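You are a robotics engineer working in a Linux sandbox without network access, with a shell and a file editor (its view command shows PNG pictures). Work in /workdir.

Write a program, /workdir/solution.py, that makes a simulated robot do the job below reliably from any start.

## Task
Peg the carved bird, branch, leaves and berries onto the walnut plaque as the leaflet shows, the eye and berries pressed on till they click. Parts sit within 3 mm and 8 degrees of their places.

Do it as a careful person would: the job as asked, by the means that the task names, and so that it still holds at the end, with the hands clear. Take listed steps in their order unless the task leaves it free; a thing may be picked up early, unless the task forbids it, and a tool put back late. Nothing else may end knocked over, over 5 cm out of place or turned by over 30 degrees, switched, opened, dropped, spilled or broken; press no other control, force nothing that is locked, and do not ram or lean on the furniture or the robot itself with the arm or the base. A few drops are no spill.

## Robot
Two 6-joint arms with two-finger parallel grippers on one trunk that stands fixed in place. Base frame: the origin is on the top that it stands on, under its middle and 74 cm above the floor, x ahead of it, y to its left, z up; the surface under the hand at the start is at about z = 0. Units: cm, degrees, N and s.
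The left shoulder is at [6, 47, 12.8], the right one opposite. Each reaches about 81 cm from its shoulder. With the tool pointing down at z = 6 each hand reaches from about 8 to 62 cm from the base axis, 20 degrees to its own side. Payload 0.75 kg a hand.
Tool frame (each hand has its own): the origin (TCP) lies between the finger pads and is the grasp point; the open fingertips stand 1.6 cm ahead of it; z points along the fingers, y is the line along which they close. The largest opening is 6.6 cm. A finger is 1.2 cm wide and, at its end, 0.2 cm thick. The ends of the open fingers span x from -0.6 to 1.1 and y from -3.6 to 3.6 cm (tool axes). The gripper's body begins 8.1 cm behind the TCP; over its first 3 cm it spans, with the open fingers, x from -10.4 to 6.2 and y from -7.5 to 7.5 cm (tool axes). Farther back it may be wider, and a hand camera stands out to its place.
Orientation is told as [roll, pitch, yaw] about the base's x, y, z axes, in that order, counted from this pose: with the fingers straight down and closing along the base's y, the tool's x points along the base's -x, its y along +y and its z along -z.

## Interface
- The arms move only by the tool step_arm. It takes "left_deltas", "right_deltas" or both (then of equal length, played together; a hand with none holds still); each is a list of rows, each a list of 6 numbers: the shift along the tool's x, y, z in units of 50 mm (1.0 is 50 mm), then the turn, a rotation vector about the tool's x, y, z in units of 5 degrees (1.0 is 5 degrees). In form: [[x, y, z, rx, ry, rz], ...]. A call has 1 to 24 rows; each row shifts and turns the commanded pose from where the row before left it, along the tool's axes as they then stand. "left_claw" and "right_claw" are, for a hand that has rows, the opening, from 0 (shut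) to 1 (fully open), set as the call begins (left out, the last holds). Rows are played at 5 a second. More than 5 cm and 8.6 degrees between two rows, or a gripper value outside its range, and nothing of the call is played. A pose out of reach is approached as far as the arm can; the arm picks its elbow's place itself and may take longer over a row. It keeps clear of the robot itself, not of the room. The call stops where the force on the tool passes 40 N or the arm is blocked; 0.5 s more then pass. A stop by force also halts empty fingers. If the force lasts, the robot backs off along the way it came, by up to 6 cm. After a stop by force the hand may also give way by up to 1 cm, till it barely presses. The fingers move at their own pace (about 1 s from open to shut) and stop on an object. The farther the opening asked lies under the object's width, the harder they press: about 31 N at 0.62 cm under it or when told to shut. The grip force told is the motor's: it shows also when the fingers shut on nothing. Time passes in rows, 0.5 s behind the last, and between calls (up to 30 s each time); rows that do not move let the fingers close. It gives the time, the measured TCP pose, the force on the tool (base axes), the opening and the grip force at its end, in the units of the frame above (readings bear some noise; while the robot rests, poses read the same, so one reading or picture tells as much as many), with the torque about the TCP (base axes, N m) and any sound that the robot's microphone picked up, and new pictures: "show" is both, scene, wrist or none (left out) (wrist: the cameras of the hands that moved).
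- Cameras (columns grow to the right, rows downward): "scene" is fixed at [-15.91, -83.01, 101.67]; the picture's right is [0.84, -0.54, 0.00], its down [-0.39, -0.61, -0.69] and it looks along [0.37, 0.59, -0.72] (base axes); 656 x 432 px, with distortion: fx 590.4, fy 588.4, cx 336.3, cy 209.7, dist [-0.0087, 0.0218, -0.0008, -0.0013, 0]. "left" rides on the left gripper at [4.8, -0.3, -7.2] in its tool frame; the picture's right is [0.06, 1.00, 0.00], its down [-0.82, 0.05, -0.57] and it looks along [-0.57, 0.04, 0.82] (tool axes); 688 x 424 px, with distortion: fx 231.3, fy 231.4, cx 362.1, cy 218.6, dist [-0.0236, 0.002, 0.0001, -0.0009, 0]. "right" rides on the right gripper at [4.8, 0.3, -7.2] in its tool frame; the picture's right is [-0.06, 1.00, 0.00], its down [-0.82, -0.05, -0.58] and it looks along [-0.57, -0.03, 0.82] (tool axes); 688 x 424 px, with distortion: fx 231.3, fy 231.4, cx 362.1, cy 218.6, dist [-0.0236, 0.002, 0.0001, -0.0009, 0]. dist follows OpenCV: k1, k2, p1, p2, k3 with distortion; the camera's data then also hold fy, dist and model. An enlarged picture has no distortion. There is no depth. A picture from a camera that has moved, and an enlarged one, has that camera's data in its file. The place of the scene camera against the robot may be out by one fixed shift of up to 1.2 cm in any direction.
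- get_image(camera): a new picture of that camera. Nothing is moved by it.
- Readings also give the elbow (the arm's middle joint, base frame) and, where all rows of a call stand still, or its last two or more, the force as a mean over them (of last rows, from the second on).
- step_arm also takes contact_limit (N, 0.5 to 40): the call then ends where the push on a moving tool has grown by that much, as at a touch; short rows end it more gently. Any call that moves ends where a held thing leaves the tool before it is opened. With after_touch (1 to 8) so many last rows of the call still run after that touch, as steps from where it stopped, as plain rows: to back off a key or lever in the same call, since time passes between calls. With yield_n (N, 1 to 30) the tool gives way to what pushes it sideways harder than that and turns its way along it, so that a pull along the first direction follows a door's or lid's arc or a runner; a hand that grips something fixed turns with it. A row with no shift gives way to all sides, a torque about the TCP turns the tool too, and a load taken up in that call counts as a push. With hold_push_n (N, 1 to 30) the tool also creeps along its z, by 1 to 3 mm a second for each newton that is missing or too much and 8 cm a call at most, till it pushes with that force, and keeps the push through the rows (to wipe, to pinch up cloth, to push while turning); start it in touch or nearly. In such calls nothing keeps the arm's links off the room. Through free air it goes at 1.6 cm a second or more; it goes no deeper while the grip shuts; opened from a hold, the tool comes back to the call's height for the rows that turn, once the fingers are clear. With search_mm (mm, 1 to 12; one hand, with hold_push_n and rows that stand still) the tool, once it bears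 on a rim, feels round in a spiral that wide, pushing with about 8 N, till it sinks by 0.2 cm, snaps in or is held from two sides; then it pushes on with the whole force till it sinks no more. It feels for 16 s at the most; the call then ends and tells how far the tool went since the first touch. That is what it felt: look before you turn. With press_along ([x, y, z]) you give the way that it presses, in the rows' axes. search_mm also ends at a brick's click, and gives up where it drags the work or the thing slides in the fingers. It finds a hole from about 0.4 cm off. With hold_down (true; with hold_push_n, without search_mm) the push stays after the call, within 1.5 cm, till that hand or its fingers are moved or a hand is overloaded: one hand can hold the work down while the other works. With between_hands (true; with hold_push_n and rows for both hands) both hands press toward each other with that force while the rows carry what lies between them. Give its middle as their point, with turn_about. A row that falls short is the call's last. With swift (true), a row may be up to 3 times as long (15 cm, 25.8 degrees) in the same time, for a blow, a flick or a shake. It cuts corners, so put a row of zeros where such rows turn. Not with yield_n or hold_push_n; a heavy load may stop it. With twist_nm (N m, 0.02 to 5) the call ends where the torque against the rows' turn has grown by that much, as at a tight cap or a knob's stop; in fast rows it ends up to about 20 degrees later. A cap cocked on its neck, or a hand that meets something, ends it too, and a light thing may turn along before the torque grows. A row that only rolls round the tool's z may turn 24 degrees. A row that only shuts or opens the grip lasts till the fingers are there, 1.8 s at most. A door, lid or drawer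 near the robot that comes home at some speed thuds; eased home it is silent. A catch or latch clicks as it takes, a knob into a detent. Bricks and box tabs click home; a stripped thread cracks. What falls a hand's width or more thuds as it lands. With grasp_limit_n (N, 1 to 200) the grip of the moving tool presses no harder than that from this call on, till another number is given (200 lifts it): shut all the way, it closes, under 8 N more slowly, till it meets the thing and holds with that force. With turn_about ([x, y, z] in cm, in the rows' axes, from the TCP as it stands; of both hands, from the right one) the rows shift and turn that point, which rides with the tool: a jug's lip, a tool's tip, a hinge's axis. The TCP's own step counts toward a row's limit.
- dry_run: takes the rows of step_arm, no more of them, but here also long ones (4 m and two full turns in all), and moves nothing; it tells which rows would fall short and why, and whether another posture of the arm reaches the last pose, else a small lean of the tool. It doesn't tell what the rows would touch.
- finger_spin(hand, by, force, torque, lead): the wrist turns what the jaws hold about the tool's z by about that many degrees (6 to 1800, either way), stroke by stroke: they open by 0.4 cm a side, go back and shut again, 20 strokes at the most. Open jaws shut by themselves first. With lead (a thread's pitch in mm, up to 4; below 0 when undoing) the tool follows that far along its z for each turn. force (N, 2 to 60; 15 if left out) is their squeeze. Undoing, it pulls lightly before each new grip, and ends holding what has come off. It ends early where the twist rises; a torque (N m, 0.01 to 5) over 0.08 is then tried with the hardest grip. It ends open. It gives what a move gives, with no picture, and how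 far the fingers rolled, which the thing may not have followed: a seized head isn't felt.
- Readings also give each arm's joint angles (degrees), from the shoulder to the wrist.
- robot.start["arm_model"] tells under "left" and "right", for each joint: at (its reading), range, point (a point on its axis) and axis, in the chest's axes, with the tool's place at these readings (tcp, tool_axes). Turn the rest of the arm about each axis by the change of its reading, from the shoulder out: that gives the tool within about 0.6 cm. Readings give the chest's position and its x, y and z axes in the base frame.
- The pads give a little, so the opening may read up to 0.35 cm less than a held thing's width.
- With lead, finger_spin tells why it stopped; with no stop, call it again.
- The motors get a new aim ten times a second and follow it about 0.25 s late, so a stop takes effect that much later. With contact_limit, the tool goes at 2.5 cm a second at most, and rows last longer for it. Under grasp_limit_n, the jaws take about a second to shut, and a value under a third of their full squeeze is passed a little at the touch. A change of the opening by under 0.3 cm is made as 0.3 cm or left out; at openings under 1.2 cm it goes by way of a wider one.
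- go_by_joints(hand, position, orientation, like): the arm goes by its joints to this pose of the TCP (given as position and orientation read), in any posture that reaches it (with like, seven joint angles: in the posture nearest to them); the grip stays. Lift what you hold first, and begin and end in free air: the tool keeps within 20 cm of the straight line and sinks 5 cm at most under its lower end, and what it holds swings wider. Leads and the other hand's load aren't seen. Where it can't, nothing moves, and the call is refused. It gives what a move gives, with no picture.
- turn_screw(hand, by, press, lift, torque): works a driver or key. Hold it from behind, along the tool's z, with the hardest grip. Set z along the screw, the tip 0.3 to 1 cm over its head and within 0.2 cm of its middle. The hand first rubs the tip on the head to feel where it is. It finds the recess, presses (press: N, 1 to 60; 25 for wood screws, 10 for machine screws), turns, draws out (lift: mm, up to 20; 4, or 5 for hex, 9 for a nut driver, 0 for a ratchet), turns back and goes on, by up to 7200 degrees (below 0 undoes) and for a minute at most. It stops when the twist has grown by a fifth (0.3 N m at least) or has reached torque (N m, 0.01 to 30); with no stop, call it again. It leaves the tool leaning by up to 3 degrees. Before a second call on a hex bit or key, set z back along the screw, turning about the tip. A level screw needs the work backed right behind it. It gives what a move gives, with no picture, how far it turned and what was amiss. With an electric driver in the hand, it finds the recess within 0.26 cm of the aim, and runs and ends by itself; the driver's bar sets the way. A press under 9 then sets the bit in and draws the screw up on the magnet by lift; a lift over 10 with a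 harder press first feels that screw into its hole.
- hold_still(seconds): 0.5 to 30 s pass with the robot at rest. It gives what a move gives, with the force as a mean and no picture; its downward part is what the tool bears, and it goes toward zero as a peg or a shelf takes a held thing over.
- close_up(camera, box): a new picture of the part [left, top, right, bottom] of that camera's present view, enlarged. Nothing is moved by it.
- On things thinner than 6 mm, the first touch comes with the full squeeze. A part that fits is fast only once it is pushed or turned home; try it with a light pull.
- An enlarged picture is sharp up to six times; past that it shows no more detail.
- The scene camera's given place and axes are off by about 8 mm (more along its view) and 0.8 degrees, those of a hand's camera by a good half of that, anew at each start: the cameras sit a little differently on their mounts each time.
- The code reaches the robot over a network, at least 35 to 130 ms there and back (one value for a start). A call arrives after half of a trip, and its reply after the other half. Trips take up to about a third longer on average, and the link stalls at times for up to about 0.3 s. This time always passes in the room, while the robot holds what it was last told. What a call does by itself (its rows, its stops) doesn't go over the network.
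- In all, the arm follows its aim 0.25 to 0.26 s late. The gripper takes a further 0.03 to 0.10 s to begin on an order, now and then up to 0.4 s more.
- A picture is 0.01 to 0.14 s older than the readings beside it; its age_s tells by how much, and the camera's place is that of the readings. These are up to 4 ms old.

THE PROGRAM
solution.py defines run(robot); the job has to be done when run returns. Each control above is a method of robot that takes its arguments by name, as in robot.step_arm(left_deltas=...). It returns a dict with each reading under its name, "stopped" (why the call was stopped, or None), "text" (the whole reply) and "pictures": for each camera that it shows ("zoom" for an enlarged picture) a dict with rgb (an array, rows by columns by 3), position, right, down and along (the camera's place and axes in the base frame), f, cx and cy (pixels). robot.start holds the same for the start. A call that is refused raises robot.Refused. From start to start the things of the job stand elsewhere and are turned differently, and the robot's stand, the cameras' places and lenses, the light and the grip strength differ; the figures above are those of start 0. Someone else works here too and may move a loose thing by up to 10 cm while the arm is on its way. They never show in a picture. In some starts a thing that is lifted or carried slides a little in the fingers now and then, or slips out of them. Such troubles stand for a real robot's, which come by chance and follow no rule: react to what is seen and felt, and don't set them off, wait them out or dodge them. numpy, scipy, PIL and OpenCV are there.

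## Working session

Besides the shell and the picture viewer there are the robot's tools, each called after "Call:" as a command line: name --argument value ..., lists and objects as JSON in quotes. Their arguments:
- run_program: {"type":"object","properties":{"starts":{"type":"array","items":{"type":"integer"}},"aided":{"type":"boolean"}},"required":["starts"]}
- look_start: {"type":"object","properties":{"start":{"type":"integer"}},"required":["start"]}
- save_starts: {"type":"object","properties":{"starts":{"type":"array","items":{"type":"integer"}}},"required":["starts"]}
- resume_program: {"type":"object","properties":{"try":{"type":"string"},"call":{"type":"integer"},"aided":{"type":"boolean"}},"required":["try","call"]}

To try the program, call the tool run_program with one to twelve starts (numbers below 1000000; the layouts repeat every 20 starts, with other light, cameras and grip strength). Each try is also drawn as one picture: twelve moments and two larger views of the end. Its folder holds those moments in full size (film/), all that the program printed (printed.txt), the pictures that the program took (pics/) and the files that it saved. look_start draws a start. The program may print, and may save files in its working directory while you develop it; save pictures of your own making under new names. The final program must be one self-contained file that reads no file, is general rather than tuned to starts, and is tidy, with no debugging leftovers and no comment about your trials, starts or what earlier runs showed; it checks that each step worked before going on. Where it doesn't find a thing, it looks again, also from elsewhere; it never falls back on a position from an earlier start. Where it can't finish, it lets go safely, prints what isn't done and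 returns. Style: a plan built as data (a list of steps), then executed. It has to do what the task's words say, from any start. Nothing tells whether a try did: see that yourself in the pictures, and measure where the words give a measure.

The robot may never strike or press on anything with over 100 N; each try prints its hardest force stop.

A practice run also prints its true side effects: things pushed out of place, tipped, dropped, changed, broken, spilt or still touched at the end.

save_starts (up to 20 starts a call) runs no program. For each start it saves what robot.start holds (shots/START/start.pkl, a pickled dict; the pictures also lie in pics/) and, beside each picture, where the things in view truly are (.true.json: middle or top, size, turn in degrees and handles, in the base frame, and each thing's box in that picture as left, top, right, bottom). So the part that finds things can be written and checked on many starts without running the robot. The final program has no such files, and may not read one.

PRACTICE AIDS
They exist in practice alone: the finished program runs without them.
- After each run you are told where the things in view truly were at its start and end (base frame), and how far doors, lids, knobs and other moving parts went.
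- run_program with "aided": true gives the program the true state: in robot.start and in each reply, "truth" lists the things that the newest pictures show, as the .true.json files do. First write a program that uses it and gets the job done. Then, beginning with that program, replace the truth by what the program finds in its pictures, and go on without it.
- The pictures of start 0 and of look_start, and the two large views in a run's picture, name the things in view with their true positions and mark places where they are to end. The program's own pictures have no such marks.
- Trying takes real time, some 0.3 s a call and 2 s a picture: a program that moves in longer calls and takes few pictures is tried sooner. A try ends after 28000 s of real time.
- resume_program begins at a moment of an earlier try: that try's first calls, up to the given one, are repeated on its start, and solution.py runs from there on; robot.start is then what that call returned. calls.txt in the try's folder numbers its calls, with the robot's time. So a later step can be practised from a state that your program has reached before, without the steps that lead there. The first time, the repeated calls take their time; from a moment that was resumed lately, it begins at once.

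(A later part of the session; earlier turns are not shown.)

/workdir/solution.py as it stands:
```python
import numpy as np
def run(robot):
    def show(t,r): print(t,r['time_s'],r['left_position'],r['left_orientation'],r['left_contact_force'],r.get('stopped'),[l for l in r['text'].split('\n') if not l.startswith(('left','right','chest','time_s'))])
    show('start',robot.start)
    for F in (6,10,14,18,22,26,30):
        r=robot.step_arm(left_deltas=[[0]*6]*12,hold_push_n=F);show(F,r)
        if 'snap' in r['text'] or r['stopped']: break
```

```bash
cd /workdir && ls && wc -l src/* && cat build.sh && cat src/55_servo.py
```

```text
__pycache__
an1.py
an2.py
an3.py
an4.py
ba1.pkl
ba1.py
ba2.py
ba3.pkl
ba3.py
ba4.py
build.sh
cal.pkl
dev.py
dev_base.py
devtools.py
e1.py
e10.py
e11.py
e2.py
e3.py
e4.py
e5.py
e6.py
e7.py
e8.py
e9.py
ed.py
ev.py
exp.py
fing.py
kin.py
lg.sh
log.txt
mont.py
o1.txt
o2.txt
pics
plot.py
prep7.py
rg.py
runs
sh.py
shots
shp.py
shp1.pkl
shp1.py
shp2.pkl
shp2.py
shp3.py
shp4.py
solution.py
src
src_bak1
src_bak2
start0
summ.py
t.py
t1.py
t2.py
t3.py
vis0.py
   94 src/10_geometry.py
   26 src/20_plaque_data.py
  184 src/30_view.py
   40 src/35_fingers.py
   89 src/40_shape.py
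   71 src/42_kinds.py
  208 src/44_track.py
   72 src/50_arm.py
  181 src/55_servo.py
   72 src/60_calibration.py
  164 src/70_bench.py
  215 src/75_grips.py
  209 src/80_worker.py
  288 src/85_skills.py
   60 src/90_run.py
 1973 total
#!/bin/bash
# build.sh [extra files] : concatenates src into solution.py
cd /workdir; cat src/*.py "$@" > solution.py


# How far each joint's aim lies from its angle while it turns down and while it turns up.
LAG = np.radians([[-0.17, -1.7, -0.5, -0.25, -0.2, -0.25], [0.17, 0.35, 0.5, 0.25, 0.3, 0.25]])
STILL = [0.0] * 6
ROW_UNITS = np.repeat([5, 5 * DEG], 3)
WIDEST = 6.6


def approach(tool):
    """The steepest way up that slides along the pads."""
    return unit(UP - tool[2, 1] * tool[:3, 1])


class Arm:
    """One arm with its camera.  Poses are true ones: the readings corrected by self.errors."""

    def __init__(self, robot, side):
        self.robot, self.side, self.sign = robot, side, 1 if side == "left" else -1
        self.chain = Chain(robot.start, side)
        self.lens = robot.start["pictures"][side]
        self.mount = inv(read_tool(robot.start, side)) @ View(self.lens).read
        self.fingers = inv(self.mount)
        self.errors = np.zeros(15)
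        self.mat = MAT_TONE
        self.clicks, self.shut = 0, False
        self.note(robot.start)
        self.aim = self.q + LAG.mean(0)

    def note(self, reply):
        angles = np.radians(reply[self.side + "_joint angles"])[JOINTS]
        q = self.chain.inverse(read_tool(reply, self.side), angles)
        self.q = angles if q is None else q
        self.opening = reply[self.side + "_gripper_width"]
        self.force = np.array(reply[self.side + "_contact_force"])
        self.listen(reply)
        self.reply = reply  #DEV
        odd(self, reply)  #DEV

    def listen(self, reply):
        """Count the catches that have taken, less those that have come out again."""
        for line in reply["text"].splitlines():
            if line.startswith("heard"):
                self.clicks += line.count("snap") + line.count("click") - line.count("pop")

    def camera_at(self, q, errors):
        return shift(*errors[6:9]) @ self.chain.forward(q + errors[:6]) @ self.mount @ from_twist(errors[9:])

    def tool_at(self, q):
        return self.camera_at(q, self.errors) @ self.fingers

    @property
    def tool(self):
        return self.tool_at(self.q)

    @property
    def camera(self):
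        return self.camera_at(self.q, self.errors)

    def reading_for(self, tool):
        """The pose that the robot reads when the tool is truly at this one."""
        return shift(*-self.errors[6:9]) @ tool @ inv(self.mount @ from_twist(self.errors[9:]) @ self.fingers)

    def joints_for(self, tool):
        """The joint readings that bring the tool to this pose, or None where it is out of easy reach."""
        q = self.chain.solve(self.reading_for(tool))
        return None if q is None else q - self.errors[:6]

    def rows_between(self, start, end, stride):
        """Rows for step_arm that lead the aim from these joint angles to those, each joint at an even pace."""
        count = 1
        while True:
            poses = [self.chain.forward(aim) for aim in np.linspace(start, end, count + 1)]
            steps = np.array([twist(inv(a) @ b) for a, b in zip(poses, poses[1:])])
            excess = (np.linalg.norm(steps.reshape(-1, 2, 3), axis=2) / [stride, 8 * DEG]).max()
            if excess <= 1:
                return (steps / ROW_UNITS).tolist()
            count = int(count * excess) + 1

    def play(self, aims, stride=4.0):
        """Lead the motors' aim through these joint angles."""
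        rows = [row for a, b in zip([self.aim, *aims], aims) for row in self.rows_between(a, b, stride)]
        rows += [STILL] * (len(rows) > 1)
        for first in range(0, len(rows), 24):
            reply = self.robot.step_arm(**{self.side + "_deltas": rows[first:first + 24]})
            self.note(reply)
            if reply["stopped"] or "out of reach" in reply["text"]:
                self.aim = self.q
                raise Setback("the arm was stopped")
        self.aim = aims[-1]

    def travel(self, path, stride=4.0):
        """Go through these joint angles, aiming beyond each by what the joints' friction holds back."""
        self.play([q + np.where(end > start, LAG[1], LAG[0])
                   for start, end in zip([self.q, *path], path) for q in (start, end)], stride)

    def go(self, tool, stride=4.0):
        """Go straight to a pose; one that is close by need not be within easy reach."""
        q = self.joints_for(tool)
        if q is None:
            q = self.chain.inverse(self.reading_for(tool), self.q)
            if q is None or abs(q - self.q).max() > 25 * DEG:
                raise Setback("a pose is out of reach")
            q -= self.errors[:6]
        self.travel([q], stride)

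    def nudge(self, offset, rotation=(0, 0, 0)):
        """Shift and turn the aim a little, in the base's axes."""
        T = self.chain.forward(self.aim)
        aim = self.chain.inverse(pose(turn(rotation) @ T[:3, :3], T[:3, 3] + offset), self.aim)
        if aim is None:
            raise Setback("a pose is out of reach")
        self.play([aim], 1.0)

    def miss(self, goal, point, down=0.0):
        """How far a point of the tool is from the line on which the fingers come down to goal."""
        error = apply(goal, point) - apply(self.tool, point)
        way = approach(goal)
        return error[:2] + way[:2] / way[2] * max(0.0, -error[2] - down)

    def steer(self, goal, point, down, slack=0.0):
        """One short step that lowers the aim and draws a point of the tool to within slack of its line."""
        error = self.miss(goal, point, down)
        error *= max(0.0, 1 - slack / (np.linalg.norm(error) + 1e-9))
        askew = turn_vector(goal[:3, :3] @ self.tool[:3, :3].T)
        trace(self, 'steer', apply(goal, point) - apply(self.tool, point), goal)  #DEV
        self.nudge([*np.clip(0.7 * error, -0.4, 0.4), -down], 0.5 * askew * (np.linalg.norm(askew) > 1.2 * DEG))

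    def centre(self, goal, point, tolerance):
        """Bring a point of the tool straight over its place."""
        for _ in range(10):
            if np.linalg.norm(self.miss(goal, point)) < tolerance:
                break
            self.steer(goal, point, 0)

    def lower(self, goal, point, until, push, slack=0.0):
        """Go down until the point is so high over its place, or the hand pushes so hard; gives the height left."""
        def height():
            return (apply(self.tool, point) - apply(goal, point))[2]

        free, clicks = np.clip(self.force[2], 4, 8), self.clicks
        for _ in range(40):
            before = height()
            if before < until + 0.08 or self.force[2] > min(free + push, 34) or self.clicks > clicks:
                break
            self.steer(goal, point, 0.25 if slack else np.clip(0.4 * (before - until), 0.18, 0.6), slack)
            if before - height() > 0.08:
                free = np.clip(self.force[2], 2, 8)
        return height()

    def ease(self):
        """Take back most of the push, without moving and without pulling."""
        self.play([0.35 * self.aim + 0.65 * (self.q + LAG.mean(0))], 1.0)

    def set_opening(self, opening):
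        claw = float(np.clip(opening / WIDEST, 0, 1))
        self.shut = claw == 0
        self.note(self.robot.step_arm(**{self.side + "_deltas": [STILL], self.side + "_claw": claw}))

    def look(self, points=None, margin=0.0):
        """An enlarged picture of the part of the view that holds these points."""
        camera = self.camera
        height, width = self.lens["rgb"].shape[:2]
        box = np.array([60, 0, width - 28, height - 64])
        if points is not None:
            X = apply(inv(camera), points)
            depth = np.maximum(X[:, 2:], 1)
            pixels = X[:, :2] / depth * self.lens["f"] + [self.lens["cx"], self.lens["cy"]]
            spare = margin * self.lens["f"] / depth
            size = np.array([width, height])
            low, high = np.clip((pixels - spare).min(0), 0, size), np.clip((pixels + spare).max(0), 0, size)
            half = size / 2 * np.clip(((high - low) / size).max(), 1 / 6, 1)
            middle = np.clip((low + high) / 2, half, size - half)
            box = np.r_[middle - half, middle + half]
        reply = self.robot.close_up(camera=self.side, box=np.rint(box).astype(int).tolist())
        self.listen(reply)
        view = View(reply["pictures"]["zoom"])
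        view.camera, view.mat = camera, self.mat
        view.hidden = finger_mask(view, self.fingers, self.opening)
        keep(self, view, reply)  #DEV
        return view
```

```bash
cd /workdir && cat src/85_skills.py src/90_run.py
```

```text
# --------------------------------------------------------------------------------- handling parts

# Weights, in the tool's axes, for fitting a part that sits fast between the fingers and one that has slid.
HELD_FAST = np.diag(1 / np.r_[0.3, 0.3, 0.015, np.radians([0.05, 0.1, 5])] ** 2)
HELD_SLID = np.diag(1 / np.r_[0.3, 0.3, 0.3, np.radians([0.1, 5, 5])] ** 2)
# Where the hand aims, beside the place that it sees, in its successive goes at a peg: tool x, tool y and yaw.
PEG_TRIALS = [(0, 0, 0), (0, 0, 0), (0.11, 0, 2), (-0.11, 0, -2), (0, 0.1, -2), (0, -0.1, 2), (0.22, 0, 0), (-0.22, 0, 0)]


@dataclass
class Hold:
    """A part between an arm's fingers, posed in the tool's frame."""
    arm: Arm
    part: Part
    pose: np.ndarray
    grip: Grip

    @property
    def kind(self):
        return self.part.kind

    @property
    def lost(self):
        return self.arm.opening < 0.5 * min(self.grip.width, 1.6)

    @property
    def hull(self):
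        return hand_hull(round(self.grip.width, 1))


def check_hold(worker, hold):
    """See how the part now sits between the fingers; tells whether it was seen."""
    arm, kind = hold.arm, hold.kind
    if hold.lost:
        raise Setback("the part is not between the fingers")
    frame = np.kron(np.eye(2), hold.pose[:3, :3])
    T, score, view = worker.track(arm, kind, arm.tool @ hold.pose, frame.T @ HELD_FAST @ frame, frame.T @ HELD_SLID @ frame)
    if score < 0.65:
        slides = [shift(x, 0, z) @ about(FINGERTIP - 0.4 * UP, [0, pitch * DEG, 0])
                  for x, z, pitch in product((-0.5, 0, 0.5), (-0.3, 0, 0.4), range(-36, 37, 18))]
        seen, better = max((fit_part(view, kind, arm.fingers @ slide @ hold.pose, LEANING, FAR_REACHES[1:]) for slide in slides),
                           key=lambda fit: fit[1])
        log('slid?', better, tw(inv(hold.pose) @ inv(arm.fingers) @ seen))  #DEV
        if better > score + 0.2:
            T, score = view.camera @ seen, better
            mark(view, kind, seen)  #DEV
    if score > 0.45:
        hold.pose = inv(arm.tool) @ T
    return score > 0.45


def is_slight(change):
    return np.linalg.norm(change[:3, 3]) < 0.3 and np.linalg.norm(twist(change)[3:]) < 6 * DEG


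def come_over(worker, part, step):
    """Choose a move, bring the hand over the part and see it from there; gives the move."""
    TAG[0] = 'over'  #DEV
    for attempt in range(3):
        planner = Planner(worker.arms, worker.bench, part, step)
        move = planner.next_move()
        if move is None:
            part.urgent, part.score = False, 0.9 * part.score
            raise Setback("there is no way to take the part")
        log('MOVE', step.name, move.cost, move.arm.side, 'final' if move.final else where(step.kind, move.end), tw(move.grip.tool), move.grip.opening)  #DEV
        worker.use(move.arm)
        worker.fly(move.arm, shift(0, 0, 3.5) @ move.start @ move.grip.tool)
        level = abs(move.start[2, 2]) > 0.999 or part.kind.round
        weights = (ON_SIDE,) * 2 if on_side(part.kind, move.start) else (LEVEL if level else LEANING, LEANING)
        part.pose, score, _ = worker.track(move.arm, part.kind, move.start, *weights)
        if score < 0.45:
            part.pose = move.start
            raise Setback("the part is no longer where it was seen")
        change, move.start = inv(move.start) @ part.pose, part.pose
        if is_slight(change) or (attempt or part.kind.round) and strain(
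                move.arm, part.pose @ move.grip.tool, move.grip.hull, planner.heights) < np.inf:
            return move
    raise Setback("the part's pose is not clear")


def pick(worker, part, move):
    """Take the part and lift it a little."""
    TAG[0] = 'pick'  #DEV
    arm, grip = move.arm, move.grip
    goal = move.start @ grip.tool
    part.urgent = True
    arm.set_opening(grip.opening)
    arm.go(shift(*2.2 * approach(goal)) @ goal, 1.0)
    arm.centre(goal, FINGERTIP, 0.12)
    if arm.lower(goal, FINGERTIP, 0, 5) > 0.4:
        raise Setback("the fingers met something beside the part")
    arm.centre(goal, FINGERTIP, 0.15)
    arm.set_opening(0)
    log('gripped', arm.opening, 'of', grip.width, tw(inv(goal) @ arm.tool))  #DEV
    held = inv(arm.tool) @ move.start
    held[1, 3] = inv(grip.tool)[1, 3]
    worker.hold = hold = Hold(arm, part, held, grip)
    arm.go(shift(0, 0, 2.5) @ arm.tool, 1.0)
    check_hold(worker, hold)
    return hold


def let_go(worker, arm):
    arm.ease()
    arm.set_opening(arm.opening + 2 * FINGER_ROOMS[0])
    worker.hold = None
    arm.go(shift(0, 0, 3.5) @ arm.tool, 1.0)
    arm.set_opening(WIDEST)


def carry(worker, hold, T):
    worker.fly(hold.arm, T @ inv(hold.pose), apply(hold.pose, hold.kind.shape.corners), hold.part)


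def set_down(worker, hold, end):
    """Lay the held part, which hangs over this pose, on the mat."""
    TAG[0] = 'down'  #DEV
    arm, goal = hold.arm, end @ inv(hold.pose)
    arm.go(shift(0, 0, 1.2) @ goal, 1.0)
    left = arm.lower(goal, hold.pose[:3, 3], -0.25, 2.5)
    log('set down', left, arm.force)  #DEV
    hold.part.pose = arm.tool @ hold.pose
    let_go(worker, arm)


def put_aside(worker, hold):
    """Lay the held part on a free spot of the mat, with the hand leaning as it does now."""
    arm, planner = hold.arm, Planner(worker.arms, worker.bench, hold.part)
    hanging = arm.tool @ hold.pose
    for spot, yaw in product(planner.spots(), np.radians([0, 45, -45, 90, -90, 135, -135, 180])):
        end = resting(hold.kind, spot, turn([0, 0, yaw]) @ hanging[:3, :3])
        if planner.is_free(end) and strain(arm, shift(0, 0, 0.6) @ end @ inv(hold.pose), hold.hull, planner.heights) < np.inf:
            carry(worker, hold, shift(0, 0, 2.5) @ end)
            return set_down(worker, hold, end)
    raise Failure("there is no room to lay the part down")


def aim_at_peg(worker, hold, step, place):
    """The tool's pose that seats the held part, from a fresh look at the part and the plaque."""
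    if not check_hold(worker, hold):
        raise Setback("the part was not seen between the fingers")
    goal = worker.locate_plaque(hold.arm, hold) @ place @ inv(hold.pose)
    heights = worker.bench.heights(hold.part, step)
    if not is_slight(hold.grip.tool @ hold.pose) and strain(hold.arm, shift(0, 0, 0.25) @ goal, hold.hull, heights) == np.inf:
        raise Setback("the part has slid too far in the fingers")
    return goal


def peg(worker, hold, step, place):
    """Set the held part on its peg and push it home."""
    TAG[0] = 'peg'  #DEV
    arm, clicks = hold.arm, hold.arm.clicks
    carry(worker, hold, shift(0, 0, step.peg + 2.5) @ worker.bench.plaque @ place)
    goal = aim_at_peg(worker, hold, step, place)
    for x, y, yaw in PEG_TRIALS:
        arm.go(shift(0, 0, step.peg + 1.0) @ goal, 1.0)
        goal = aim_at_peg(worker, hold, step, place)
        point = apply(hold.pose, lift(np.mean(step.kind.holes, 0), 0))
        aside = lift(goal[:2, :2] @ [x, y], 0)
        aim = shift(*aside) @ about(apply(goal, point), UP * yaw * DEG * (len(step.kind.holes) == 1)) @ goal
        arm.lower(aim, point, step.peg + 0.25, 4)
        arm.centre(aim, point, 0.05)
        arm.lower(aim, point, step.peg - 0.2, 3)
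        left = arm.lower(aim, point, -0.5, 7, slack=0.12)
        log('entered', step.name, (x, y, yaw), left, np.round((apply(goal, point) - apply(arm.tool, point)) * 10, 1), arm.force)  #DEV
        if step.click and arm.clicks == clicks and left < 0.5:
            left = arm.lower(aim, point, -0.8, 30, slack=0.12)
            log('pushed', left, arm.force, arm.clicks - clicks)  #DEV
        if arm.clicks > clicks or left < (0 if step.click else 0.25):
            hold.part.pose = worker.bench.plaque @ place
            return let_go(worker, arm)
        arm.ease()
    raise Setback("the part would not go onto its peg")


def press(worker, step, T):
    """Press the part at this seat down onto its peg with the shut fingertips; tells whether it was felt to be down."""
    TAG[0] = 'press'  #DEV
    top = apply(T, [*np.mean(step.kind.holes, 0), step.kind.shape.size[2]])
    heights = worker.bench.heights(covering=step)
    tools = [hand_pose(top, yaw * DEG, lean * DEG) @ shift(*-FINGERTIP) for lean in (0, 15, -15) for yaw in range(0, 360, 30)]
    cost, _, arm, goal = min((strain(arm, shift(0, 0, 0.6) @ tool, hand_hull(0), heights) + 9 * (1 + tool[2, 2]), rank, arm, tool)
                             for rank, (arm, tool) in enumerate(product(worker.arms_for(top), tools)))
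    if cost == np.inf:
        raise Setback("the part cannot be pressed")
    worker.use(arm)
    worker.fly(arm, shift(0, 0, 3.5) @ goal)
    seen, score, view = worker.track(arm, step.kind, T, LEVEL, LEANING)
    if score > 0.45:
        goal = shift(*view.toward(apply(seen @ inv(T), top), top[2]) - top) @ goal
    arm.set_opening(0)
    arm.lower(goal, FINGERTIP, step.peg + 0.3, 4)
    arm.centre(goal, FINGERTIP, 0.08)
    left = arm.lower(goal, FINGERTIP, -0.8, 30 if step.click else 8, slack=0.05)
    log('pressed', left, arm.force)  #DEV
    arm.go(shift(0, 0, 3.5) @ arm.tool, 1.0)
    arm.set_opening(WIDEST)
    return left < 0.25


def seat_error(worker, step, place):
    """How the step's part sits, as a twist from its place; None where the busy arm's camera does not see it there.

    The sideways error is the one that the part has if it is down: a view from above tells little of its height.
    """
    TAG[0] = 'verify'  #DEV
    plaque, placed = worker.locate_plaque(worker.busy), worker.bench.placed
    others = [Part(part.kind, plaque @ part.pose) for name, part in placed.items() if name not in (step.name, step.on)]
    T, score, view = worker.track(worker.busy, step.kind, plaque @ place, LEVEL, LEANING, others)
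    seen, due = (apply(where, step.kind.shape.middle) for where in (T, plaque @ place))
    error = twist(inv(plaque @ place) @ shift(*view.toward(seen, due[2]) - seen) @ T)
    error[2] = seen[2] - due[2]
    log('seat', step.name, np.round(error / np.repeat([.1, DEG], 3), 1))  #DEV
    return error if score > 0.4 else None


def settle(worker, step, part, place, clicks, felt_down):
    """Make sure that the part sits home on its peg, pressing it where it does not; tells whether it does."""
    for presses in range(4):
        error = seat_error(worker, step, place)
        if error is None or np.hypot(*error[:2]) > 0.45 or np.linalg.norm(error[3:5]) > 15 * DEG:
            return False
        home = felt_down and error[2] < 0.55 and np.hypot(*error[:2]) < 0.25
        if worker.clicks > clicks if step.click else home:
            worker.bench.loose.remove(part)
            worker.bench.placed[step.name] = Part(step.kind, place @ flat_pose(*error[:2], 0, error[5]))
            return True
        if presses < 3:
            felt_down = press(worker, step, worker.bench.plaque @ place)
    return False


def recover(worker):
    """Leave the busy hand empty, open and clear of the bench."""
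    TAG[0] = 'recover'  #DEV
    for _ in range(3):
        try:
            arm, hold = worker.busy, worker.hold
            if hold:
                arm.set_opening(0)
                hold.part.pose = arm.tool @ hold.pose
                hold.part.pose[2, 3] += worker.bench.floor(hold.part.middle) + 0.7 - hold.part.middle[2]
            if hold and not hold.lost:
                put_aside(worker, hold)
            else:
                worker.hold = None
                if room_below(worker.bench.heights(), arm.tool, hand_hull(WIDEST)) < 1:
                    arm.go(shift(0, 0, 2.5) @ arm.tool, 1.0)
                arm.set_opening(WIDEST)
            return
        except Setback as setback:
            log('RECOVER FAILED', setback)  #DEV
            continue
    raise Failure("the hand cannot get clear")


def fit_step(worker, step):
    """Bring one part to its place, trying again after setbacks."""
    bench, clicks = worker.bench, worker.clicks
    for _ in range(16):
        try:
            if bench.plaque_lost:
                worker.find_plaque()
            part, place = worker.find(step.kind), bench.place_of(step)
            off = inv(bench.plaque @ place) @ part.pose
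            if np.hypot(*off[:2, 3]) < 0.35 and tilt_of(off) < 12 * DEG and (step.kind.round or abs(yaw_of(off)) < 8 * DEG):
                if settle(worker, step, part, place @ flat_pose(0, 0, 0, yaw_of(off) * step.kind.round), clicks, False):
                    return log('DONE', step.name)
                if worker.clicks > clicks:
                    continue
            move = come_over(worker, part, step)
            hold = pick(worker, part, move)
            if move.final:
                place = inv(bench.plaque) @ move.end
                peg(worker, hold, step, place)
                if settle(worker, step, part, place, clicks, True):
                    return log('DONE', step.name)
                log('NOT IN PLACE')  #DEV
            else:
                carry(worker, hold, shift(0, 0, 2.5) @ move.end)
                check_hold(worker, hold)
                set_down(worker, hold, move.end)
        except Setback as setback:
            log('SETBACK', setback)  #DEV
            recover(worker)
    raise Failure("there were too many setbacks")


def still_seated(worker, step):
    """Look once more at a part that was placed, and from a second side where the first view is in doubt."""
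    bench = worker.bench
    place = bench.placed[step.name].pose
    for target, distance in ((bench.plaque, 21), (bench.plaque @ place, 16), (bench.plaque @ place, 13)):
        if any(worker.face(arm, target[:3, 3], distance) for arm in worker.arms_for(target[:3, 3])):
            error = seat_error(worker, step, place)
            if error is not None and np.hypot(*error[:2]) < 0.25 and abs(error[5]) < 6 * DEG:
                return True
    return False


def review(worker):
    """Check the finished plaque, and take off the list of placed parts what no longer sits there."""
    for _ in range(3):
        try:
            if worker.bench.plaque_lost:
                worker.find_plaque()
            for step in [step for step in PLAN if not still_seated(worker, step)]:
                log('UNSEATED', step.name)  #DEV
                del worker.bench.placed[step.name]
            return
        except Setback as setback:
            log('SETBACK', setback)  #DEV
            recover(worker)
    raise Failure("the finished plaque could not be checked")


def stand_clear(worker):
    """Lay down what is still held, and take the busy hand back to its rest."""
    try:
        if worker.hold:
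            recover(worker)
    except Failure:
        worker.busy.set_opening(WIDEST)
    try:
        worker.use(None)
    except Setback:
        print("A hand could not go back to its rest.")


def run(robot):
    arms = [Arm(robot, side) for side in ("left", "right")]
    worker = Worker(arms, None)
    try:
        worker.bench = Bench(calibrate(arms))
        for _ in range(3):
            for step in PLAN:
                if step.name not in worker.bench.placed:
                    fit_step(worker, step)
            review(worker)
            if len(worker.bench.placed) == len(PLAN):
                break
    except (Failure, Setback, robot.Refused) as trouble:
        print(f"Stopped: {trouble}.")
    stand_clear(worker)
    undone = [step.name for step in PLAN if not worker.bench or step.name not in worker.bench.placed]
    print("Not done: " + ", ".join(undone) + "." if undone else "All parts are on the plaque.")
```

```bash
cd /workdir && cat src/75_grips.py src/80_worker.py
```

```text
# --------------------------------------------------------------------------------- choosing grips

FINGER_ROOMS = (0.6, 0.35)    # how far each open finger stands off the part: as a rule, and in a tight spot
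CAMERA_IN_TOOL = np.array([4.8, 0, -7.2])


@dataclass(eq=False)
class Grip:
    tool: np.ndarray     # the tool's pose in the part's frame
    width: float
    opening: float
    cost: float

    @property
    def hull(self):
        return hand_hull(round(self.width, 1), round(self.opening, 1))


def grips_at(kind, point, orientation, depth, cost):
    """The grips whose pads close on this point, so deep behind their tips; none where the part would squirt out."""
    tool = pose(orientation, point) @ shift(-FINGERTIP[0], 0, depth - FINGERTIP[2])
    x, y, z = (apply(inv(tool), kind.shape.points) - FINGERTIP).T
    inner, pad, outer = (y[(abs(x) < half) & (z < 0.3)] for half in (0.3, 0.55, 0.7))
    if len(inner) < 4:
        return []
    slope, width = max(outer.max() - inner.max(), inner.min() - outer.min()) / 0.4, np.ptp(pad)
    return [Grip(tool @ shift(0, (pad.min() + pad.max()) / 2, 0), width, width + 2 * room,
                 cost + 8 * slope ** 2 + 8 * (FINGER_ROOMS[0] - room))
            for room in FINGER_ROOMS if slope < 0.4 and width + 2 * room < WIDEST]


@lru_cache(maxsize=None)
def top_grips(kind, roll, yaws, leans, offsets, cants=(0,)):
    """Grips from above on a part that lies with this roll; the hand leans along its pads and is canted across them."""
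    lying = pose(turn([roll * DEG, 0, 0]))
    bottom = apply(lying, kind.shape.corners)[:, 2].min()
    middle = apply(lying, [0, 0, kind.shape.middle[2]])
    grips = []
    for yaw, lean, cant, offset, gap in product(*map(np.radians, (yaws, leans, cants)), offsets, (0.25, 0.5)):
        height = gap + 0.5 * abs(np.sin(lean)) + 0.3 * np.cos(lean) + abs(cant)
        if height < kind.shape.size[2] - 0.15:
            T = inv(lying) @ hand_pose([offset * np.cos(yaw), middle[1] + offset * np.sin(yaw), bottom + height], yaw, lean)
            cost = (lean / (22 * DEG)) ** 2 + abs(cant) / (3 * DEG) + 6 * (gap - 0.25) + 4 * abs(offset) / kind.shape.size[0]
            grips += grips_at(kind, T[:3, 3], T[:3, :3] @ turn([cant, 0, 0]), 0.3, cost)
    for grip in grips:
        sight = apply(inv(grip.tool), kind.shape.corners) - CAMERA_IN_TOOL
        grip.cost += 3 * ((sight[:, 0] / sight[:, 2]).max() > 0.08)
    return grips


def pegging_grips(kind):
    return top_grips(kind, 0, (0,) if kind.round else (0, 180), range(-40, 41, 10), kind.grip_points)


def moving_grips(kind, roll):
    if kind.round:
        yaws = (0, 90, 180, 270) if roll % 180 else (0,)
        return top_grips(kind, roll, yaws, range(-40, 41, 10), (-0.25, 0, 0.25), (0, -12, 12))
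    offsets = tuple(np.linspace(-1, 1, 9) * kind.shape.size[0] / 3)
    return top_grips(kind, roll, range(0, 360, 15), (-30, -15, 0, 15, 30), offsets, (0, -12, 12))


@lru_cache(maxsize=None)
def end_grips(kind, skew):
    """Grips on a part's two ends, so many degrees off its length, from all round: with these the hand can roll it."""
    middle = (0, 0, 0.45 * kind.shape.size[2])
    return [grip for angle, yaw, depth in product(range(-180, 180, 5), (90, -90), (0.4, 0.2, 0.0))
            for grip in grips_at(kind, middle, turn([0, 0, skew * DEG]) @ turn([angle * DEG, 0, 0])
                                 @ hand_pose((0, 0, 0), yaw * DEG)[:3, :3], depth, 5 * (0.4 - depth))]


def roll_of(T):
    """A part's roll about its length, to the nearest quarter turn, in degrees."""
    roll = int(90 * round(np.arctan2(T[2, 1], T[2, 2]) / DEG / 90))
    return 180 if roll == -180 else roll


def same_poses(kind, T):
    """The poses that look alike: an upright bead may be turned at will."""
    if not kind.round or T[2, 2] < 0.7:
        return [T]
    return [T @ flat_pose(0, 0, 0, spin * DEG - yaw_of(T)) for spin in range(0, 360, 15)]


def strain(arm, tool, hull, heights):
    """How awkward it is for the arm to come down to this pose; infinite where it cannot."""
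    if tool[2, 2] > -0.6:
        return np.inf
    room = room_below(heights, tool, hull)
    q, over = (arm.joints_for(shift(0, 0, z) @ tool) if room > 0 else None for z in (0, 3.5))
    if q is None or over is None:
        return np.inf
    stretch, lean, twisted = np.degrees([0.96 - over[2], np.arccos(-tool[2, 2] * 0.9999), abs(q[5])])
    return (max(0, stretch) / 18) ** 2 + (max(0, lean - 30) / 15) ** 2 + max(0, twisted - 150) / 20


def best_pose(arm, kind, T, grip, heights):
    """The least strain of this grip on a part at this pose, and the part's pose that gives it."""
    return min(((strain(arm, option @ grip.tool, grip.hull, heights), option) for option in same_poses(kind, T)),
               key=lambda choice: choice[0])


@dataclass
class Move:
    """One carry of a part: onto its peg, or to a spot from which it is taken anew."""
    cost: float
    arm: Arm
    grip: Grip
    start: np.ndarray
    end: np.ndarray
    final: bool


def resting(kind, spot, rotation):
    """The pose of a part that is turned so and touches the floor at this spot's height."""
    return pose(rotation, spot - UP * (kind.shape.corners @ rotation[2]).min())


def lying(kind, spot, yaw, roll):
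    return resting(kind, spot, turn([0, 0, yaw * DEG]) @ turn([roll * DEG, 0, 0]))


class Planner:
    """Chooses how a part gets to the peg of a step."""

    def __init__(self, arms, bench, part, step=None):
        self.arms, self.bench, self.part, self.kind = arms, bench, part, part.kind
        self.heights = bench.heights(without=part)
        unclear = height_map([footprint(other.kind, other.pose, 1) for other in bench.unclear])
        bare = (abs(self.heights - MAT_TOP) < 0.01) & (unclear == 0)
        self.free_mat = cv2.distanceTransform(bare.astype(np.uint8), cv2.DIST_L2, 3) / MAP_SCALE
        if step:
            seat, heights = bench.plaque @ bench.place_of(step), bench.heights(without=part, covering=step)
            endings = [(*best_pose(arm, self.kind, seat, grip, heights), arm, grip)
                       for arm in arms for grip in pegging_grips(self.kind)]
            self.endings = [ending for ending in endings if ending[0] < np.inf]

    def direct(self, T):
        """The best move from this pose straight onto the peg, or None."""
        best = None
        for cost, seat, arm, grip in sorted(self.endings, key=lambda ending: ending[0] + ending[3].cost):
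            if roll_of(T) == 0 and (best is None or cost + grip.cost < best.cost):
                more, start = best_pose(arm, self.kind, T, grip, self.heights)
                if cost + grip.cost + more < (best.cost if best else np.inf):
                    best = Move(cost + grip.cost + more, arm, grip, start, seat, True)
        return best

    def holds(self, T, grips):
        """The grips that can take the part at this pose, cheapest first."""
        options = [(*best_pose(arm, self.kind, T, grip, self.heights), arm, grip) for arm in self.arms for grip in grips
                   if (T @ grip.tool)[2, 2] < -0.6]
        return sorted(((cost + grip.cost, start, arm, grip) for cost, start, arm, grip in options if cost < np.inf),
                      key=lambda option: option[0])

    def spots(self):
        """Free places on the mat, the near and roomy ones first."""
        steps = np.stack(np.meshgrid(np.arange(-31, 32, 2.5), np.arange(-8, 15, 2.5)), -1).reshape(-1, 2)
        points = apply(self.bench.plaque, lift(steps, MAT_TOP - PLAQUE_TOP))
        room = height_at(self.free_mat, points)
        points, room = points[room > 2.5], room[room > 2.5]
        return points[np.argsort(np.linalg.norm(points - self.part.middle, axis=1) - 4 * np.minimum(room, 6))][:24]

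    def is_free(self, T):
        return height_at(self.free_mat, apply(T, self.kind.shape.corners)).min() > 1.2

    def rolling_holds(self, T):
        """The level end grips that lean toward the part's top, and so can roll it further."""
        roll = np.arctan2(T[2, 1], T[2, 2])
        skew = 3 * round(np.arctan(-T[2, 0] / T[2, 1]) / DEG / 3) if on_side(self.kind, T) else 0
        return self.holds(T, [grip for grip in end_grips(self.kind, skew)
                              if -grip.tool[2, 2] > np.cos(abs(roll) - 22 * DEG)])

    def outlook(self, T):
        """The cost of going on from this pose."""
        if roll_of(T) == 0:
            move = self.direct(T)
            return move.cost if move else np.inf
        return min([hold[0] for hold in self.rolling_holds(T)], default=np.inf)

    def set_down(self, holds, rolls):
        """The best move with one of these holds that leaves the part with one of these rolls, or None."""
        best, outlooks = None, {}
        for rank, spot in enumerate(self.spots()):
            for (roll, short), yaw in product(rolls, range(0, 360, 30)):
                end = lying(self.kind, spot, yaw, roll + short)
                for cost, start, arm, grip in holds if self.is_free(end) else ():
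                    cost += 0.15 * rank + (short / 10) ** 2
                    if cost < (best.cost if best else np.inf):
                        cost += strain(arm, end @ grip.tool, grip.hull, self.heights)
                    if cost < (best.cost if best else np.inf):
                        if (rank, yaw, roll) not in outlooks:
                            outlooks[rank, yaw, roll] = self.outlook(lying(self.kind, spot, yaw, roll))
                        cost += outlooks[rank, yaw, roll]
                    if cost < (best.cost if best else np.inf):
                        best = Move(cost, arm, grip, start, end, False)
            if best and rank >= 3:
                break
        return best

    def next_move(self):
        T, roll = self.part.pose, roll_of(self.part.pose)
        if roll == 0:
            move = self.direct(T)
            if move is None or move.cost > 7:
                detour = self.set_down(self.holds(T, moving_grips(self.kind, 0))[:8], [(0, 0)])
                move = detour if detour and (move is None or detour.cost + 2 < move.cost) else move
            return move
        if roll == 180:
            rolls = [(side, short * np.sign(side)) for side in (90, -90) for short in (0, 10)]
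        else:
            rolls = [(0, short * np.sign(roll)) for short in (0, 10, 20)]
        return (self.set_down(self.rolling_holds(T), rolls)
                or self.set_down(self.holds(T, moving_grips(self.kind, roll))[:8], [(roll, 0)]))


# ------------------------------------------------------------------------- moving and looking

# Where the camera looks to find the parts, for the left hand: x, y in the plaque's frame, distance and hand yaw.
SURVEYS = [
    [(-6, 15, 25, 0)] + [(-21, y, 29, 0) for y in (18, 6.5, -4.5, -15.5)],
    [(x, y, 24, 0) for x, ys in ((-8, (-13, -1, 10, 17)), (-36, (21, 9, -3, -14))) for y in ys],
    [(x, y, 26, -60) for x, ys in ((-30, (-14, 2, 18)), (-17, (16, 0, -16)), (-4, (-12, 2, 15))) for y in ys],
]


class Worker:
    """Both arms at the bench.  One works at a time while the other rests."""

    def __init__(self, arms, bench):
        self.arms, self.bench = arms, bench
        self.busy, self.hold = None, None

    @property
    def clicks(self):
        return sum(arm.clicks for arm in self.arms)

    def use(self, arm):
        if self.busy not in (None, arm):
            self.fly(self.busy, rest_pose(self.busy))
        self.busy = arm

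    def fly(self, arm, goal, load=(), without=None):
        """Go up, across and down to a pose, no higher than is needed to stay clear; load rides with the tool."""
        heights = self.bench.heights(without)
        points, needs = hand_hull(arm.opening)
        hull = np.r_[points, np.reshape(load, (-1, 3))], np.r_[needs, np.zeros(len(load))]
        end = arm.joints_for(goal)
        if end is None:
            raise Setback("a pose is out of reach")
        routes = []
        for level, back in product((0, 8, 10.5, 14, 20, 26), (0, 5, 10, 16)):
            ends = [shift(0, 0, max(0, level - T[2, 3])) @ T for T in (arm.tool, goal)]
            inward = [shift(*back * unit([20 - T[0, 3], 30 * arm.sign - T[1, 3], 0])) @ T for T in ends]
            path = [arm.joints_for(T) for T in (ends[0], *inward, ends[1])]
            path = [arm.q if path[0] is None else path[0], *(q for q in path[1:] if q is not None), end]
            across = path[:-1] if len(path) > 2 and ends[1][2, 3] > goal[2, 3] else path
            room = min(room_below(heights, arm.tool_at(q), hull) for a, b in zip(across, across[1:])
                       for q in np.linspace(a, b, 2 + int(abs(a - b).max() / (3 * DEG))))
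            routes.append((min(room, 1.5), -len(routes), path))
            if room >= 1.5:
                break
        room, _, path = max(routes)
        if room < 1.5: log('tight route', room)  #DEV
        arm.travel([q for before, q in zip([arm.q, *path], path) if abs(q - before).max() > 0.3 * DEG] or [end])

    def face(self, arm, target, distance, yaw=None):
        """Bring the camera over a point, with the fingers beside the line of sight."""
        heights, hull, options = self.bench.heights(), hand_hull(WIDEST), []
        for turned, pitch in product(np.radians(np.arange(-180, 180, 15)), np.radians([10, 0, -10, -20, -30])):
            tool = hand_pose((0, 0, 0), turned, pitch)
            sight = tool[:3, :3] @ unit([-0.15, 0, 1])
            tool[:3, 3] = target - distance * sight - (tool @ inv(arm.fingers))[:3, 3]
            q = arm.joints_for(tool)
            if q is not None and room_below(heights, tool, hull) > 2:
                swing = abs(q[5] - arm.q[5]) / (120 * DEG) if yaw is None else abs(wrap(turned - yaw)) / (10 * DEG)
                options.append(((np.arccos(-sight[2]) / (14 * DEG)) ** 2 + swing, len(options), tool))
        if options:
            self.use(arm)
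            self.fly(arm, min(options)[2])
        return bool(options)

    def look(self, arm, points=None, margin=0.0):
        """A picture, with the mat's tone measured in it where the mat is in view."""
        view = arm.look(points, margin)
        height, width = view.hidden.shape
        pixels = np.stack(np.meshgrid(np.arange(4, width, 8), np.arange(4, height, 8)), -1)
        local = apply(inv(self.bench.plaque), view.ground(pixels, MAT_TOP))
        tones = view.tones[4::8, 4::8][view.shows(pixels) & within(local, BOARD, -1) & ~within(local, PLAQUE, 1)]
        tones = tones[(abs(tones - MAT_TONE) < [0.1, 0.15, 0.8]).all(1)]
        if len(tones) > 150:
            view.mat = arm.mat = np.median(tones, 0)
        view.s['mat'] = view.mat  #DEV
        return view

    def spot_parts(self, views, kinds, on_plaque):
        """What seem to be loose parts of these kinds in these views, the likeliest first."""
        bench, found, parts = self.bench, [], []
        for view in views:
            eye = view.camera[:2, 3]
            overhead = Overhead(view, eye - 27, eye + 27, MAT_TOP + 1.1, 6, bench.open_ground(on_plaque), bench.on_rim)
            for kind in set(kinds):
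                for score, middle, rotation in overhead.spot(kind, 0, kinds.count(kind) + 1):
                    middle = view.toward(middle, bench.floor(view.toward(middle, PLAQUE_TOP)) + 1.1) - 0.3 * UP
                    found.append(Part(kind, pose(rotation, middle) @ shift(*-kind.shape.middle), score))
        for part in sorted(found, key=lambda part: -part.score):
            if part.score > 0.2 and not any(other.overlaps(part) and (other.kind is part.kind or other.score > 1.3 * part.score)
                                            for other in parts):
                parts.append(part)
        return parts

    def wide_look(self, arm, target, distance, yaw=None):
        """The views, one or none, of the bench around this point."""
        if not self.face(arm, target, distance, yaw):
            return []
        return [self.look(arm, [target], 0.62 * distance)]

    def survey(self, sweep):
        """Look over the whole bench, and note where parts seem to lie."""
        TAG[0] = 'survey'  #DEV
        bench, views = self.bench, []
        for arm in sorted(self.arms, key=lambda arm: arm is not self.busy):
            for x, y, distance, yaw in SURVEYS[sweep]:
                target = apply(bench.plaque, [x * arm.sign, y, MAT_TOP - PLAQUE_TOP])
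                views += self.wide_look(arm, target, distance, yaw * arm.sign * DEG)
        if not bench.loose and not bench.placed:
            bench.note_bystanders(views)
        bench.loose = self.spot_parts(views, [step.kind for step in PLAN if step.name not in bench.placed], sweep > 0)
        log('survey', sweep, np.round(bench.leaflet), len(bench.duster), '; '.join(f'{p.kind.name} {p.middle[0]:.0f},{p.middle[1]:.0f} {p.score:.2f}' for p in bench.loose))  #DEV

    def arms_for(self, point):
        return sorted(self.arms, key=lambda arm: -arm.sign * point[1] - 6 * (arm is self.busy))

    def search_around(self, kind, point):
        """Look for a part that has gone from this point; what is new there is tried first."""
        TAG[0] = 'around'  #DEV
        views = next(filter(None, (self.wide_look(arm, point, 27) for arm in self.arms_for(point))), [])
        for part in self.spot_parts(views, [kind] * 3, True):
            if not any(other.kind is kind and other.overlaps(part) for other in self.bench.loose):
                part.urgent = part.score > 0.35
                self.bench.loose.append(part)
                log('around', where(kind, part.pose), part.score)  #DEV

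    def inspect(self, part):
        """Look closely at what seems to be a part; tells whether it is one, and sets its pose."""
        TAG[0] = 'inspect'  #DEV
        bench, kind = self.bench, part.kind
        size, best = kind.shape.size[0], 0.6
        for distance, span in ((14, 1.5), (17, 3)):
            arm = next((arm for arm in self.arms_for(part.middle) if self.face(arm, part.middle, distance + 0.6 * size)), None)
            if arm is None:
                break
            view = self.look(arm, [part.middle], 0.5 * size + span)
            score, T = read_part(view, kind, part.pose, span, bench)
            log('inspect', score, where(kind, T))  #DEV
            mark(view, kind, inv(view.camera) @ T); view.s['expected'] = part.pose  #DEV
            if score > best:
                best, part.pose, part.score = score, T, 1.0
            if not 0.25 < score < 0.8:
                break
            bench.unclear.append(Part(kind, T))
        bench.unclear = [other for other in bench.unclear if best <= 0.6 or not other.overlaps(part)]
        return best > 0.6

    def find(self, kind):
        """A loose part of this kind, freshly seen."""
        for sweep, least in ((None, 0.35), (0, 0.3), (1, 0.2), (2, 0.2)):
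            if sweep is not None:
                self.survey(sweep)
            for _ in range(5):
                candidates = [part for part in self.bench.loose if part.kind is kind and part.score > least]
                if not candidates:
                    break
                part = max(candidates, key=lambda part: (part.urgent, part.score))
                if self.inspect(part):
                    return part
                self.bench.loose.remove(part)
                if sweep is None and part.score > 0.6:
                    self.search_around(kind, part.middle)
        raise Failure(f"no loose {kind.name} was found")

    def track(self, arm, kind, T, steady, loose, covered=()):
        """See a part anew that should be at about this pose; gives its pose, a score and the view."""
        view = self.look(arm, apply(T, kind.shape.corners), 0.6)
        for other in covered:
            view.hidden |= grown(other.kind.shape.mask(view, inv(view.camera) @ other.pose), 3)
        seen, score = follow_part(view, kind, inv(view.camera) @ T, steady, loose)
        mark(view, kind, seen, inv(view.camera) @ T)  #DEV
        log('track', kind.name, score, tw(inv(T) @ view.camera @ seen))  #DEV
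        return view.camera @ seen, score, view

    def locate_plaque(self, arm, hold=None):
        """The plaque's pose as this arm sees it from where it stands."""
        bench, view = self.bench, self.look(arm)
        if hold:
            view.hidden |= grown(hold.kind.shape.mask(view, arm.fingers @ hold.pose), 4)
        T, share = fit_assembly(view, inv(view.camera) @ bench.plaque, bench.placed)
        mark(view, 'plaque', T)  #DEV
        log('plaque', share, tw(inv(bench.plaque) @ view.camera @ T))  #DEV
        bench.plaque_lost = share < 0.4
        if bench.plaque_lost:
            raise Setback("the plaque was not seen")
        plaque = view.camera @ T
        if np.linalg.norm(plaque[:2, 3] - bench.plaque[:2, 3]) > 0.2:
            bench.plaque = flat_pose(*plaque[:2, 3], PLAQUE_TOP, yaw_of(plaque))
        return plaque

    def find_plaque(self):
        """Find the plaque anew from well above, in case the board has moved."""
        TAG[0] = 'replaque'  #DEV
        bench = self.bench
        for arm, distance in product(self.arms_for(bench.plaque[:3, 3]), (22, 28)):
            if self.face(arm, bench.plaque[:3, 3], distance):
                view = self.look(arm)
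                _, rough = search_plaque(view, bench.plaque[:2, 3], 26, yaw_of(bench.plaque) + np.radians(np.arange(-30, 31, 2)))
                for guess in (bench.plaque, flat_pose(*view.toward(rough[:3, 3], PLAQUE_TOP), yaw_of(rough))):
                    T, share = fit_assembly(view, inv(view.camera) @ guess, bench.placed)
                    log('find plaque', share, tw(inv(bench.plaque) @ view.camera @ T))  #DEV
                    if share > 0.45:
                        T = view.camera @ T
                        bench.plaque, bench.plaque_lost = flat_pose(*T[:2, 3], PLAQUE_TOP, yaw_of(T)), False
                        return
        raise Failure("the plaque is not to be found")
```

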